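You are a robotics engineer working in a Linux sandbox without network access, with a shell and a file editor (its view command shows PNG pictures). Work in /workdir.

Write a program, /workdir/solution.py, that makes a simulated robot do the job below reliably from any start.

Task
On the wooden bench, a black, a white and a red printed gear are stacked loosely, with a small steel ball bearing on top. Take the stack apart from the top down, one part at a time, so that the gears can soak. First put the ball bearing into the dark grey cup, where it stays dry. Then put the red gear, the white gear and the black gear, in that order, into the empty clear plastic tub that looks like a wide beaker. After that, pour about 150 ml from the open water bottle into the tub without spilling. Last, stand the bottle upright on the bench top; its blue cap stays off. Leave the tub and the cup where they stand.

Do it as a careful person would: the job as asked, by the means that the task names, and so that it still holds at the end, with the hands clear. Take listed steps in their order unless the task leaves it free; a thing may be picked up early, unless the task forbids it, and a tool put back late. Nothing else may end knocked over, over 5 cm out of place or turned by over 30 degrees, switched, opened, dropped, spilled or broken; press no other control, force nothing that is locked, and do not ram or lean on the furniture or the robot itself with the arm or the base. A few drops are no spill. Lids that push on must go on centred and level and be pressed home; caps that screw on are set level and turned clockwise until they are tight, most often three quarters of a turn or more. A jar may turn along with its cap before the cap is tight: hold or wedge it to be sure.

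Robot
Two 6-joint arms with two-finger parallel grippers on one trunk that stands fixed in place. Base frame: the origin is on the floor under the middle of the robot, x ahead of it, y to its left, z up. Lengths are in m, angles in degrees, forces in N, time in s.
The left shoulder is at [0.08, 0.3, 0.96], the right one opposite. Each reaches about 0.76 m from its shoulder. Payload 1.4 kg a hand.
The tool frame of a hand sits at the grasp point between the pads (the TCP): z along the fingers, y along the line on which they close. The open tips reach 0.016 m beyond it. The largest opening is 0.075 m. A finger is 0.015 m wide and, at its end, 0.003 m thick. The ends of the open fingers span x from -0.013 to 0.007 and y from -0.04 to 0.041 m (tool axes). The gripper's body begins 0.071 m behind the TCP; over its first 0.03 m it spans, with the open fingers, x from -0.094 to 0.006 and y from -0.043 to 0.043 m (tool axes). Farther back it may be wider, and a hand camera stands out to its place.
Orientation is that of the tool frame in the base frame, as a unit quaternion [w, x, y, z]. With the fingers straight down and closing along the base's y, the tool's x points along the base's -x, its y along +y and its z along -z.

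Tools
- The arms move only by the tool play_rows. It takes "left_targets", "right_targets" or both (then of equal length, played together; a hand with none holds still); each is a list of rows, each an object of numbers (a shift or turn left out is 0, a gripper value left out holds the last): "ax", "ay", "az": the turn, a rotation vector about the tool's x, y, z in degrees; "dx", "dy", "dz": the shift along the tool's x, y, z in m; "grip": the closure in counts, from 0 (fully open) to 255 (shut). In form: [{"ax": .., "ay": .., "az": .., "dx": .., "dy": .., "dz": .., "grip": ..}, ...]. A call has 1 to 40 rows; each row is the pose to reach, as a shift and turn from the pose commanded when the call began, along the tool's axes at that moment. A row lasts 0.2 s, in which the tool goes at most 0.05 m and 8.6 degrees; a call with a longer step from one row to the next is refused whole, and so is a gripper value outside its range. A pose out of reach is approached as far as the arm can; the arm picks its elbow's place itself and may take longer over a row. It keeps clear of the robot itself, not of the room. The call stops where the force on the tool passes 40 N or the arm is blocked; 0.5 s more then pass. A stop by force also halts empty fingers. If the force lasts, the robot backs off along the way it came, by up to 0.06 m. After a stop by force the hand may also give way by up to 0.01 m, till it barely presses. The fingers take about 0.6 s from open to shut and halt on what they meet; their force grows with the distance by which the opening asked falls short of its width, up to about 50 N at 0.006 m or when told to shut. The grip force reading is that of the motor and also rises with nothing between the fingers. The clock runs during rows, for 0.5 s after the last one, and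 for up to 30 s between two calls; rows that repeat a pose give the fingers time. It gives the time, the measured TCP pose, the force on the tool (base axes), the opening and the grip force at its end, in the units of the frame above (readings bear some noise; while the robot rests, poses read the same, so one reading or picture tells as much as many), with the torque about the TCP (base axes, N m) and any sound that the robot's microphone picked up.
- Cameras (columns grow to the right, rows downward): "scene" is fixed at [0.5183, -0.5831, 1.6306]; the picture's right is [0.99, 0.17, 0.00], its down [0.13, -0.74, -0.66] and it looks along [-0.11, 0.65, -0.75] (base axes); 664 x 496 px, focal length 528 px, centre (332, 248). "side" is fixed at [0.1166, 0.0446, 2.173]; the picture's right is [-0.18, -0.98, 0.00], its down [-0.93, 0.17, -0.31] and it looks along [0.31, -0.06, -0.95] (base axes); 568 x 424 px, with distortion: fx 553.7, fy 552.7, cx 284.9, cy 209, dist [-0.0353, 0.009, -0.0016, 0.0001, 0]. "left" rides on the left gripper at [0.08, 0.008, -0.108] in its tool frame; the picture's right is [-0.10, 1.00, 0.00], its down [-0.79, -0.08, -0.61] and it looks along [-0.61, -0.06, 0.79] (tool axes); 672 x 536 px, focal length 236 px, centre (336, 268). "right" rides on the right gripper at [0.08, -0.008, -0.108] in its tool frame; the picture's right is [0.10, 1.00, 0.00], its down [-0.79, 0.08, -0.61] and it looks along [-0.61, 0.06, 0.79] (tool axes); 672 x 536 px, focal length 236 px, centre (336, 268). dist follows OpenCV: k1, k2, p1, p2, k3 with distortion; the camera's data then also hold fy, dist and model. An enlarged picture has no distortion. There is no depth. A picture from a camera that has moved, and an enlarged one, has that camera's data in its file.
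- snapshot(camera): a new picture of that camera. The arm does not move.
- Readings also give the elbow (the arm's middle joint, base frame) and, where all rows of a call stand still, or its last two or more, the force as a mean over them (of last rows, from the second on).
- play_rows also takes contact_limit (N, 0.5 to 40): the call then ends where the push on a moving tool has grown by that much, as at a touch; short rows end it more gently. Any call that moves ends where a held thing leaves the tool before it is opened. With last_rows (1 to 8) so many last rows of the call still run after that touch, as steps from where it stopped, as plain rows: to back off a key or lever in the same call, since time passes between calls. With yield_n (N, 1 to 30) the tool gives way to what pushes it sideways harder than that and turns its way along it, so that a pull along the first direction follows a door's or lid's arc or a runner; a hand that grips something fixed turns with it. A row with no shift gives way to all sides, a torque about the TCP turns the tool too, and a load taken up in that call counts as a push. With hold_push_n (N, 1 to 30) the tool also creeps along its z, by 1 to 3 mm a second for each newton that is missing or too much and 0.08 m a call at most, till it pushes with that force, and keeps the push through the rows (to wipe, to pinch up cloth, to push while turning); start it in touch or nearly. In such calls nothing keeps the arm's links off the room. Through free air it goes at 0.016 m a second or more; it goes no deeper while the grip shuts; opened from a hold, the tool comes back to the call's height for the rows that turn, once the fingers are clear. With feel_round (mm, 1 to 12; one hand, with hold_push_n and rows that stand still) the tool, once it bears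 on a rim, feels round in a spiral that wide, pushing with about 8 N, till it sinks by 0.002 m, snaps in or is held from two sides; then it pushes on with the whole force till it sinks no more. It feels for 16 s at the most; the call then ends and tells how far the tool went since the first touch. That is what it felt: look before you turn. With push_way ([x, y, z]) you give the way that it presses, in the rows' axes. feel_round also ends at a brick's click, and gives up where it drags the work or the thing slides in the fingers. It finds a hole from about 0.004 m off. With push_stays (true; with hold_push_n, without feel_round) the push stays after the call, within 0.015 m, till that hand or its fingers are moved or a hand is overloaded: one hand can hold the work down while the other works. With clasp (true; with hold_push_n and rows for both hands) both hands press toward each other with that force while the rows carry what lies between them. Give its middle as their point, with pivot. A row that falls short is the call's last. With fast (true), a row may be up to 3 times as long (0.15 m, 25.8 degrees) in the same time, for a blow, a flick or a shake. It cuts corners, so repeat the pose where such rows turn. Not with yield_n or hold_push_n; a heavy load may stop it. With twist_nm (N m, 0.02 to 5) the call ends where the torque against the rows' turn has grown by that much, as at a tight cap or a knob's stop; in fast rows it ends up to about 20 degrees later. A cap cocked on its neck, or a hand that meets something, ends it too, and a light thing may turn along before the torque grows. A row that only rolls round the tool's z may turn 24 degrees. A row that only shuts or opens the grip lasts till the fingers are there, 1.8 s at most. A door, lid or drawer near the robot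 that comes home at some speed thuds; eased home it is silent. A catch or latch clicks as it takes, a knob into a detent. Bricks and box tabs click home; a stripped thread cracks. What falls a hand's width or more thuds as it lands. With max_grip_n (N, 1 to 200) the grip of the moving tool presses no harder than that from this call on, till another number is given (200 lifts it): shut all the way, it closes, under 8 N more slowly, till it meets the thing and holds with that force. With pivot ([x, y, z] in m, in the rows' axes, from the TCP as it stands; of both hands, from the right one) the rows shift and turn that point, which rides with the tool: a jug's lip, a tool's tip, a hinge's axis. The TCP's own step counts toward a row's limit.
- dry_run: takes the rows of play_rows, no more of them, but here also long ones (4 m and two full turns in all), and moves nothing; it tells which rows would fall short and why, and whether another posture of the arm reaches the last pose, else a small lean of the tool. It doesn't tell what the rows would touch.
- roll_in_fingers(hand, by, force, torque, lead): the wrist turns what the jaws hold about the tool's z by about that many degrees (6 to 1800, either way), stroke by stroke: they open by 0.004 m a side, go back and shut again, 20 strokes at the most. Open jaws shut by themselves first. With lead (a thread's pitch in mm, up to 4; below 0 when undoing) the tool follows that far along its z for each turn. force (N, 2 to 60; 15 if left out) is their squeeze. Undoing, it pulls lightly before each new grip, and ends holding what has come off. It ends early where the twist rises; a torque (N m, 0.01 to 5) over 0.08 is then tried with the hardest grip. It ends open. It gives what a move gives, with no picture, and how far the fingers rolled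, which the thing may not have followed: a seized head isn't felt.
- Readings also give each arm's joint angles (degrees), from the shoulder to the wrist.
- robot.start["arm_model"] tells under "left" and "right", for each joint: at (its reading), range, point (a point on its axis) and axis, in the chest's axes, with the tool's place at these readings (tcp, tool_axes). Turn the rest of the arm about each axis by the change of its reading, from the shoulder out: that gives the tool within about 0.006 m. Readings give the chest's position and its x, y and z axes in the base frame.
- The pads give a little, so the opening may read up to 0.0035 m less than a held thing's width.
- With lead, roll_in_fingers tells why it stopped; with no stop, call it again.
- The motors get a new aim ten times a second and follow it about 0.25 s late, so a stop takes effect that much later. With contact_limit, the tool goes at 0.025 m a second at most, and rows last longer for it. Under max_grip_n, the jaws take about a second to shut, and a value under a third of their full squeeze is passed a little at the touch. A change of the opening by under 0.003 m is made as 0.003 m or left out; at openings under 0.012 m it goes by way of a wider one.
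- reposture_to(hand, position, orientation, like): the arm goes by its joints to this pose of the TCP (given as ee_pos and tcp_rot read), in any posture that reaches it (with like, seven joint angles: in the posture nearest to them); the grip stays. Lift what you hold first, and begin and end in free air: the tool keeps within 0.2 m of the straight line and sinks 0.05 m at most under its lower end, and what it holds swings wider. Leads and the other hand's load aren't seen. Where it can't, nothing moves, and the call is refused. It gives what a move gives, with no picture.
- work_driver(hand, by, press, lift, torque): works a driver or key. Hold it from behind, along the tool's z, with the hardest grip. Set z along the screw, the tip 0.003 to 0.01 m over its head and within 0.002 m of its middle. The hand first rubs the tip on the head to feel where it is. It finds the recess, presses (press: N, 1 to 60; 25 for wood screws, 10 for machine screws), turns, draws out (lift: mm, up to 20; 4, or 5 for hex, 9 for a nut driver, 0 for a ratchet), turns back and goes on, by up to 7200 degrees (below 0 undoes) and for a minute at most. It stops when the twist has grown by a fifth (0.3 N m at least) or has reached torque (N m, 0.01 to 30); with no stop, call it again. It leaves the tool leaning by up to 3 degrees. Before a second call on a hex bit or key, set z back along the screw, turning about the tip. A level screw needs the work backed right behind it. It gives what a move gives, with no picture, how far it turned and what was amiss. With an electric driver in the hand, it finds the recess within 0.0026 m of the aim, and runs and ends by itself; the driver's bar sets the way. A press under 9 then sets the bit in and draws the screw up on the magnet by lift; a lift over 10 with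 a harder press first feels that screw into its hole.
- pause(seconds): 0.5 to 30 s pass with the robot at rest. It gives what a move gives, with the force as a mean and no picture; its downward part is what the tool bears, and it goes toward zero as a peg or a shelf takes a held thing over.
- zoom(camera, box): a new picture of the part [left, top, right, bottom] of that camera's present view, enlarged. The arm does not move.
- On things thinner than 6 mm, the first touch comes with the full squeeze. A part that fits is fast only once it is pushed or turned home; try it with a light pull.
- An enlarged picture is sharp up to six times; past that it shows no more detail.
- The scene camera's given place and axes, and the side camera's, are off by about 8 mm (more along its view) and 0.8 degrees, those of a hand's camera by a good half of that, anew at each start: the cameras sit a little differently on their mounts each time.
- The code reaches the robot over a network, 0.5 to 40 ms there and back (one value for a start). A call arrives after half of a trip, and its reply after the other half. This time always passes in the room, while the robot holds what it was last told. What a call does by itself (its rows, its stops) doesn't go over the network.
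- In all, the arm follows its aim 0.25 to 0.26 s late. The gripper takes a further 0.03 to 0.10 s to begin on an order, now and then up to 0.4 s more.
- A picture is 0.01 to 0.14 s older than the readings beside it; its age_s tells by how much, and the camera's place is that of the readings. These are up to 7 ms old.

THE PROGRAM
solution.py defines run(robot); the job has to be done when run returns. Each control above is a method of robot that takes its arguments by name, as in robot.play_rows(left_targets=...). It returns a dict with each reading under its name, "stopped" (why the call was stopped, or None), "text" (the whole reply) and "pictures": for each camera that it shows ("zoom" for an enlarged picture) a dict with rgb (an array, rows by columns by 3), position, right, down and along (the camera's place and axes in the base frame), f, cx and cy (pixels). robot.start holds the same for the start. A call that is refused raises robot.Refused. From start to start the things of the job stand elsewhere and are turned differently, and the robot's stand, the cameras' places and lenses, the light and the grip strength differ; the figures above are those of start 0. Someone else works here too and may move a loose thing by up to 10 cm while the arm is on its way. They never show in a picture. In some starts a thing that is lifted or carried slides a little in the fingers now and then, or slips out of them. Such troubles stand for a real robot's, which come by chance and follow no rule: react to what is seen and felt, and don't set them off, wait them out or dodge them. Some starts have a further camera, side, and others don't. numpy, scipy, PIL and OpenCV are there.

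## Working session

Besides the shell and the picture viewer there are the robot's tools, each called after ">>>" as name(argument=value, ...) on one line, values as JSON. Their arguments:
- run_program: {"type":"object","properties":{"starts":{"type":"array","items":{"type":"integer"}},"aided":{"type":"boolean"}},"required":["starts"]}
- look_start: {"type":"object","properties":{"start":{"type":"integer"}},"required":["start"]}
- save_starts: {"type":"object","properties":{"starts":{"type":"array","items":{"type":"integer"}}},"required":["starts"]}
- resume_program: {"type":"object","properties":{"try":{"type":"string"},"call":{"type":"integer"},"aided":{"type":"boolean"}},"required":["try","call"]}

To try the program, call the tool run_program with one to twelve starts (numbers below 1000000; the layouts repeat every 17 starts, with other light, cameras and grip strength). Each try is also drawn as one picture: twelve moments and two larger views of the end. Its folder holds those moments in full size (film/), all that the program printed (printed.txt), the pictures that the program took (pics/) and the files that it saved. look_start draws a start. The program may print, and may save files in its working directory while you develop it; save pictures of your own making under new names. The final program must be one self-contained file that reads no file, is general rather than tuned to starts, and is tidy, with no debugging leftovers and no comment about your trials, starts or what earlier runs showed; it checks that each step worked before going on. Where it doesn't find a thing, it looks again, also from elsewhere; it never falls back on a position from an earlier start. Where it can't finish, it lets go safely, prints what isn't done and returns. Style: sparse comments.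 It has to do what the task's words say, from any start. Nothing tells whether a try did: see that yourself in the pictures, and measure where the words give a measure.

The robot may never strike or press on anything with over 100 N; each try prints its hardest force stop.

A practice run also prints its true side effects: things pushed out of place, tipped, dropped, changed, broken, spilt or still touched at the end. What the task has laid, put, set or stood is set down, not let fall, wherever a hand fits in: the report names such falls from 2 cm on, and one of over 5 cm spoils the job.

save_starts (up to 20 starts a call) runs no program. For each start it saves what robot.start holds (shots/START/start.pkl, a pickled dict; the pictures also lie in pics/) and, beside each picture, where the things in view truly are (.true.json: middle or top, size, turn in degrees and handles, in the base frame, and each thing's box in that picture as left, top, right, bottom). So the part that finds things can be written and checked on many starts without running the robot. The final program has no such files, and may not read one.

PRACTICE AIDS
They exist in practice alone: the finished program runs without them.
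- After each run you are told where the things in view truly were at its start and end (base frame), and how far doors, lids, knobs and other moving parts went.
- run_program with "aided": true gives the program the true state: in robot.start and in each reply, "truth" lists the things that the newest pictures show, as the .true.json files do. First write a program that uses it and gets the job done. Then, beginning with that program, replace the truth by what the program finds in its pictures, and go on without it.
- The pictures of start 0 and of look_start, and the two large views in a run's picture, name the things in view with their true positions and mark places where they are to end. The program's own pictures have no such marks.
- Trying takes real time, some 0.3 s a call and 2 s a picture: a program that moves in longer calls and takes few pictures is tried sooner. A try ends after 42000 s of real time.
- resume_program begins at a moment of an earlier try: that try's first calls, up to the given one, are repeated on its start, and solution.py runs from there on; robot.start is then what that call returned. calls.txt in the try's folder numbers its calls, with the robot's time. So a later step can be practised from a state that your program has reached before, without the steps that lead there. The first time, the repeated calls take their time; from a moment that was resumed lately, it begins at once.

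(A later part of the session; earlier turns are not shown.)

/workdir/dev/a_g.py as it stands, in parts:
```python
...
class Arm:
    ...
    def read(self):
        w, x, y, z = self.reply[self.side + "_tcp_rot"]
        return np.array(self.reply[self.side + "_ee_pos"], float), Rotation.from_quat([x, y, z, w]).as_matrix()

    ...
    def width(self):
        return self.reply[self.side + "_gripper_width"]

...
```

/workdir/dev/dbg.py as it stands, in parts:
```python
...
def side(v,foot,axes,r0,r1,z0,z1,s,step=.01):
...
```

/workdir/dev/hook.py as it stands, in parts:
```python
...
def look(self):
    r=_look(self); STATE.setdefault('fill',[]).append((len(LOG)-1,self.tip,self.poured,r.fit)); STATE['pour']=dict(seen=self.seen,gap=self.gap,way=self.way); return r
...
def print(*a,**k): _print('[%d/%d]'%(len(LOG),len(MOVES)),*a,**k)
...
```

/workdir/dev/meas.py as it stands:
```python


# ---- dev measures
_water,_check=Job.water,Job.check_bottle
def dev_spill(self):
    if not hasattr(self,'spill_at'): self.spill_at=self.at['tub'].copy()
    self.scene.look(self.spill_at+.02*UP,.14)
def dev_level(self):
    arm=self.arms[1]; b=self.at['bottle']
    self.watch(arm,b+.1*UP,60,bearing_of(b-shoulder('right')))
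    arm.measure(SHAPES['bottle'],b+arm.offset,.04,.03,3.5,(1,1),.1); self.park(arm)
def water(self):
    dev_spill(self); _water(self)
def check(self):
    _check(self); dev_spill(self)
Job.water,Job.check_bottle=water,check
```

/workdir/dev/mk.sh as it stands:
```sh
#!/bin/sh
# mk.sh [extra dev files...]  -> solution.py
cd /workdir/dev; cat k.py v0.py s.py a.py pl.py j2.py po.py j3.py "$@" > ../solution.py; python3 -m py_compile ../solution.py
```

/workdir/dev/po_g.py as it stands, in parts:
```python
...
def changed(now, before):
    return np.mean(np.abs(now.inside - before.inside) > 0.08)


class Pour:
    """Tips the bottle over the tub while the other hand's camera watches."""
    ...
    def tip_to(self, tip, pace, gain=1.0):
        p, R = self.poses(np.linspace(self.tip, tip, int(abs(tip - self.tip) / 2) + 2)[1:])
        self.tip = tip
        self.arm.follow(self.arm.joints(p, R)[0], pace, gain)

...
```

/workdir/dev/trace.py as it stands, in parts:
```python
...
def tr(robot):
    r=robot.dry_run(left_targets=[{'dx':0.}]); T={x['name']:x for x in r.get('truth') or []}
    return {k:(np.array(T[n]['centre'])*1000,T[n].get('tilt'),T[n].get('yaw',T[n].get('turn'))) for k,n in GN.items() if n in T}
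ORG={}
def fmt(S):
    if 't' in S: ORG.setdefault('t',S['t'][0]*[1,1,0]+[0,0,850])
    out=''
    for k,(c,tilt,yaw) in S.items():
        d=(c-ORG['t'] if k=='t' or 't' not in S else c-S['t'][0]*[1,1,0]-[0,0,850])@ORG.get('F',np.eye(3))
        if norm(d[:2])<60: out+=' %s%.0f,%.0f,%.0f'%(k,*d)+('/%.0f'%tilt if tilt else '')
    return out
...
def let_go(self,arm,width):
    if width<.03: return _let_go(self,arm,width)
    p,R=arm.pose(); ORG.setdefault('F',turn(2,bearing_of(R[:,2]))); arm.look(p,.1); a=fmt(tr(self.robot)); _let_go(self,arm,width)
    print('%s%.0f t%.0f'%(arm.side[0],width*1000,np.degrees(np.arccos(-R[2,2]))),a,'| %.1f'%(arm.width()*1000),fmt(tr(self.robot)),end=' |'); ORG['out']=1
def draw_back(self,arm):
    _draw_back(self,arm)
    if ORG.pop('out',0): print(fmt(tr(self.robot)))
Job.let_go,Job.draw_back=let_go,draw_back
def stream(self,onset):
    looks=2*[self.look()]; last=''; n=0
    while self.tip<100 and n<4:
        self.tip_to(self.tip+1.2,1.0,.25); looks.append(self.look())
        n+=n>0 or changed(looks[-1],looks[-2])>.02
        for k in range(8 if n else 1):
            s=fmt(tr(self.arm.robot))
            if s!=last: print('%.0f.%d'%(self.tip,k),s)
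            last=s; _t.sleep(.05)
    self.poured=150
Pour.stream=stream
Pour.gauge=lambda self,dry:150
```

>>> run_program(starts=[260,261,263], aided=true)

```text
start 260: the program ran to its end; ended at 333 s after 266 calls; force stops 0; side effects: none; picture: runs/041_start260/film.png
truly, at the start (base frame, m): ball bearing middle [0.49, -0.03, 0.907], turned -90.0 degrees; grey bead cup middle [0.46, 0.067, 0.888], turned -38.0 degrees; red printed gear middle [0.49, -0.03, 0.894], turned -90.0 degrees; clear soak tub middle [0.413, -0.16, 0.888], turned -159.0 degrees; white printed gear middle [0.49, -0.03, 0.874], turned -90.0 degrees; black printed gear middle [0.49, -0.03, 0.857], turned -90.0 degrees; distilled water bottle middle [0.57, -0.224, 0.944], turned 12.0 degrees; finishing bench top top [0.63, 0.11, 0.85], turned -90.0 degrees; lid middle [0.55, -0.38, 0.858], turned -90.0 degrees; sanding block middle [0.69, -0.29, 0.865], turned -5.0 degrees; sponge middle [0.68, 0.24, 0.866]; grey printed cover plate middle [0.68, -0.395, 0.86], turned 0.0 degrees; grey printed block middle [0.675, -0.18, 0.857], turned -90.0 degrees; tools drawer middle [0.573, 0.36, 0.652], slid to 0.0 (shut 0.0, open 0.38); support scrap middle [0.645, 0.123, 0.86], turned -97.0 degrees; kitchen scale tare button middle [0.664, 0.475, 0.869], slid to -0.0 (shut 0.0, open 0.002)
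truly, at the end (base frame, m): ball bearing middle [0.466, 0.065, 0.857], turned -66.0 degrees; grey bead cup middle [0.46, 0.064, 0.888], turned -35.0 degrees; red printed gear middle [0.425, -0.154, 0.864], turned -105.0 degrees; clear soak tub middle [0.416, -0.155, 0.888], turned -160.0 degrees; white printed gear middle [0.424, -0.163, 0.884], turned -118.0 degrees; black printed gear middle [0.423, -0.166, 0.901], turned 160.0 degrees; distilled water bottle middle [0.575, -0.224, 0.944], turned 11.0 degrees; finishing bench top top [0.63, 0.11, 0.85], turned -90.0 degrees; lid middle [0.55, -0.38, 0.858], turned -90.0 degrees; kitchen scale tare button middle [0.664, 0.475, 0.869], slid to -0.0 (shut 0.0, open 0.002); grey printed cover plate middle [0.68, -0.395, 0.86], turned 0.0 degrees; pliers middle [0.668, -0.552, 0.858], turned -82.0 degrees; sanding block middle [0.69, -0.29, 0.865], turned -5.0 degrees
truly, parts that move: tools drawer slides from 0 (shut) to 380 (open) mm: 0 at the start, 0 to 0 on the way, 0 at the end; kitchen scale tare button slides from 0 (shut) to 2 (open) mm: -0 at the start, -0 to -0 on the way, -0 at the end; brass insert of the white block slides from 0 (shut) to 6 (open) mm: 0 at the start, 0 to 0 on the way, 0 at the end; brass insert of the green block slides from 0 (shut) to 6 (open) mm: 0 at the start, 0 to 0 on the way, 0 at the end; brass insert of the grey block slides from 0 (shut) to 6 (open) mm: 0 at the start, 0 to 0 on the way, 0 at the end; insert press switch turns from -35 (shut) to 35 (open) degrees: -35 at the start, -35 to -35 on the way, -35 at the end
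r44 t29  t0,0,38 r13,1,28 | 49.4  t2,-0,38 r12,-2,14 | t2,-0,38 r12,-2,14
r52 t29  t2,-0,38 r12,-2,14 w14,-2,38/7 | 57.1  t6,-1,38 r11,-2,14 w11,-2,34 | t6,-1,38 r11,-2,14 w11,-2,34
r60 t38  t5,1,38 r11,-2,14 w11,-3,34 b11,-2,53/4 | 65.3  t5,5,38 r10,-2,14 w10,-2,34 b12,-3,51 | t5,5,38 r10,-2,14 w10,-2,34 b10,-6,51
75.0  t5,5,38 r10,-2,14 w10,-2,34 b10,-6,51
85.3  t5,5,38 r9,-2,14 w9,-4,34 b9,-8,51
85.4  t4,5,38 r10,-2,14 w10,-4,34 b9,-8,51
86.0  t4,4,38 r9,-1,14 w6,-9,34/6 b5,-12,51/6
Done, with about 150 ml poured.

start 261: the program ran to its end; ended at 368 s after 271 calls; force stops 0; side effects: none; picture: runs/041_start261/film.png
truly, at the start (base frame, m): ball bearing middle [0.54, 0.07, 0.907], turned -90.0 degrees; grey bead cup middle [0.475, 0.27, 0.888], turned -101.0 degrees; red printed gear middle [0.54, 0.07, 0.894], turned -90.0 degrees; clear soak tub middle [0.52, -0.068, 0.888], turned -7.0 degrees; white printed gear middle [0.54, 0.07, 0.874], turned -90.0 degrees; black printed gear middle [0.54, 0.07, 0.857], turned -90.0 degrees; distilled water bottle middle [0.655, -0.074, 0.944], turned -163.0 degrees; finishing bench top top [0.68, 0.21, 0.85], turned -90.0 degrees; lid middle [0.6, -0.28, 0.858], turned -90.0 degrees; grey printed cover plate middle [0.73, -0.295, 0.86], turned 0.0 degrees; pliers middle [0.718, -0.452, 0.858], turned -82.0 degrees; sanding block middle [0.74, -0.19, 0.865], turned -5.0 degrees; grey printed block middle [0.725, -0.08, 0.857], turned -90.0 degrees; support scrap middle [0.695, 0.223, 0.86], turned -97.0 degrees; dryer dial middle [0.794, -0.45, 0.887], turned to -35.0 degrees (shut -35.0, open 35.0); tools drawer middle [0.623, 0.46, 0.652], slid to 0.0 (shut 0.0, open 0.38)
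truly, at the end (base frame, m): ball bearing middle [0.475, 0.27, 0.857], turned -89.0 degrees; grey bead cup middle [0.476, 0.269, 0.888], turned -104.0 degrees; red printed gear middle [0.529, -0.074, 0.864], turned -99.0 degrees; clear soak tub middle [0.518, -0.07, 0.888], turned -11.0 degrees; white printed gear middle [0.527, -0.073, 0.884], turned -113.0 degrees; black printed gear middle [0.528, -0.073, 0.901], turned -92.0 degrees; distilled water bottle middle [0.656, -0.073, 0.944], turned -162.0 degrees; finishing bench top top [0.68, 0.21, 0.85], turned -90.0 degrees; lid middle [0.6, -0.28, 0.858], turned -90.0 degrees
truly, parts that move: dryer dial turns from -35 (shut) to 35 (open) degrees: -35 at the start, -35 to -35 on the way, -35 at the end; tools drawer slides from 0 (shut) to 380 (open) mm: 0 at the start, 0 to 0 on the way, 0 at the end; brass insert of the white block slides from 0 (shut) to 6 (open) mm: 0 at the start, 0 to 0 on the way, 0 at the end; brass insert of the green block slides from 0 (shut) to 6 (open) mm: 0 at the start, 0 to 0 on the way, 0 at the end; brass insert of the grey block slides from 0 (shut) to 6 (open) mm: 0 at the start, 0 to 0 on the way, 0 at the end; insert press switch turns from -35 (shut) to 35 (open) degrees: -35 at the start, -35 to -35 on the way, -35 at the end; insert press handle slides from 0 (shut) to 60 (open) mm: -0 at the start, -0 to -0 on the way, -0 at the end
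l44 t38  t0,0,38 r19,2,33/1 | 48.8  t1,1,38 r12,1,14 | t-1,1,38 r12,1,14
l52 t36  t-1,1,38 r12,3,14 w15,2,40/3 | 56.8  t-1,3,38 r12,1,14 w11,1,34 | t-1,3,38 r12,1,14 w11,1,34
l60 t38  t-1,3,38 r12,2,14 w11,-0,34 b10,0,51/1 | 64.2  t0,1,38 r12,3,14 w10,1,34 b12,3,51 | t-1,1,38 r13,3,14 w11,2,34 b12,3,51
75.0  t-1,1,38 r13,3,14 w11,2,34 b12,3,51
84.7  t-1,1,38 r13,3,14 w11,2,34 b13,2,51
Done, with about 150 ml poured.

start 263: the program ran to its end; ended at 349 s after 259 calls; force stops 0; side effects: none; picture: runs/041_start263/film.png
truly, at the start (base frame, m): ball bearing middle [0.54, -0.03, 0.907], turned -90.0 degrees; grey bead cup middle [0.595, 0.106, 0.888], turned 78.0 degrees; red printed gear middle [0.54, -0.03, 0.894], turned -90.0 degrees; clear soak tub middle [0.509, -0.17, 0.888], turned 165.0 degrees; white printed gear middle [0.54, -0.03, 0.874], turned -90.0 degrees; black printed gear middle [0.54, -0.03, 0.857], turned -90.0 degrees; distilled water bottle middle [0.498, -0.311, 0.944], turned -46.0 degrees; finishing bench top top [0.68, 0.11, 0.85], turned -90.0 degrees; lid middle [0.6, -0.38, 0.858], turned -90.0 degrees; tools drawer middle [0.623, 0.36, 0.652], slid to 0.0 (shut 0.0, open 0.38); sponge middle [0.73, 0.24, 0.866]; support scrap middle [0.695, 0.123, 0.86], turned -97.0 degrees; kitchen scale tare button middle [0.714, 0.475, 0.869], slid to -0.0 (shut 0.0, open 0.002); yellow scrap tray middle [0.725, 0.115, 0.87], turned 0.0 degrees; support scrap middle [0.725, 0.115, 0.86], turned -88.0 degrees; support scrap middle [0.755, 0.107, 0.86], turned -79.0 degrees
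truly, at the end (base frame, m): ball bearing middle [0.604, 0.103, 0.857], turned -76.0 degrees; grey bead cup middle [0.592, 0.108, 0.888], turned 78.0 degrees; red printed gear middle [0.521, -0.171, 0.864], turned -101.0 degrees; clear soak tub middle [0.512, -0.174, 0.888], turned 166.0 degrees; white printed gear middle [0.524, -0.164, 0.884], turned -105.0 degrees; black printed gear middle [0.522, -0.167, 0.901], turned -109.0 degrees; distilled water bottle middle [0.501, -0.311, 0.944], turned -47.0 degrees; finishing bench top top [0.68, 0.11, 0.85], turned -90.0 degrees; lid middle [0.6, -0.38, 0.858], turned -90.0 degrees
truly, parts that move: tools drawer slides from 0 (shut) to 380 (open) mm: 0 at the start, 0 to 0 on the way, 0 at the end; kitchen scale tare button slides from 0 (shut) to 2 (open) mm: -0 at the start, -0 to -0 on the way, -0 at the end; brass insert of the white block slides from 0 (shut) to 6 (open) mm: 0 at the start, 0 to 0 on the way, 0 at the end; brass insert of the green block slides from 0 (shut) to 6 (open) mm: 0 at the start, 0 to 0 on the way, 0 at the end; brass insert of the grey block slides from 0 (shut) to 6 (open) mm: 0 at the start, 0 to 0 on the way, 0 at the end; insert press switch turns from -35 (shut) to 35 (open) degrees: -35 at the start, -35 to -35 on the way, -35 at the end
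r44 t28  t0,0,38 r11,-1,26 | 49.0  t2,0,38 r11,0,14 | t2,0,38 r11,0,14
r52 t30  t2,0,38 r11,0,14 w13,-1,38/3 | 57.1  t4,-1,38 r10,-0,14 w12,-1,34 | t4,-1,38 r10,-0,14 w12,-1,34
r60 t36  t4,-1,38 r10,-0,14 w12,-1,34 b10,-2,51/1 | 64.9  t2,-5,38 r11,0,14 w13,1,34 b11,-2,51 | t2,-5,38 r11,0,14 w13,1,34 b11,-2,51
75.0  t2,-5,38 r11,0,14 w13,1,34 b11,-2,51
81.2  t2,-5,38 r11,0,14/1 w13,1,34 b11,-2,51
81.3  t2,-5,38 r9,-0,14/1 w13,2,34 b12,0,51
81.4  t2,-5,38 r10,-0,14/1 w14,4,34/1 b11,2,51
81.5  t2,-5,38 r9,-0,14 w14,6,34/1 b11,5,51/1
81.6  t2,-5,38 r9,-0,14 w15,5,34 b12,3,51
82.4  t2,-5,38 r9,-0,14 w14,6,34 b12,3,51
82.5  t2,-5,38 r9,-0,14 w15,5,34 b12,3,51
82.6  t2,-5,38 r9,-0,14 w14,6,34 b12,3,51
Done, with about 150 ml poured.
```

```bash
cd /workdir/dev
python - <<'EOF'
s=open('trace.py').read()
a=s.index('def stream')
s=s[:a].replace("print('%s%.0f t%.0f'%(arm.side[0],width*1000,np.degrees(np.arccos(-R[2,2]))),a,'| %.1f'%(arm.width()*1000),fmt(tr(self.robot)),end=' |'); ORG['out']=1","ORG['out']=1; ORG['s']=ORG.get('s','')+'[t%.0f %s %.1f]'%(np.degrees(np.arccos(-R[2,2])),a.split()[-1],arm.width()*1000)").replace("    if ORG.pop('out',0): print(fmt(tr(self.robot)))","    if ORG.pop('out',0): ORG['s']+=fmt(tr(self.robot)).split()[-1]+' '")
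open('trace0.py','w').write(s)
open('flow.py','w').write('''
def stream(self,onset):
    import os
    slow=int(os.getcwd().split('start')[-1].split('/')[0])%2 if 'start' in os.getcwd() else int(self.arm.robot.start['right_joint angles'][1]*10)%2
    print(ORG['s']); print('SLOW' if slow else 'FAST',fmt(tr(self.arm.robot)))
    looks=2*[self.look()]; out=[]
    def step(d):
        self.tip_to(self.tip+d,1.0,.25); looks.append(self.look()); S=tr(self.arm.robot)
        return '%.0f,%.0f'%tuple(((S['w'][0]-S['r'][0])@ORG['F'])[:2]) if 'w' in S and 'r' in S else '?'
    while self.tip<100:
        s=step(.7 if slow else 1.2)
        if changed(looks[-1],looks[-2])>.02: break
    out=[s]+[step(d) for d in ([.4]*10+[.8]*2 if slow else [2,2,.8,.8])]
    print('w-r',*out,'|',fmt(tr(self.arm.robot)))
    self.poured=150
Pour.stream=stream
Pour.gauge=lambda self,dry:150
''')
EOF
./mk.sh trace0.py flow.py meas.py hook.py
```

```text
(no output)
```

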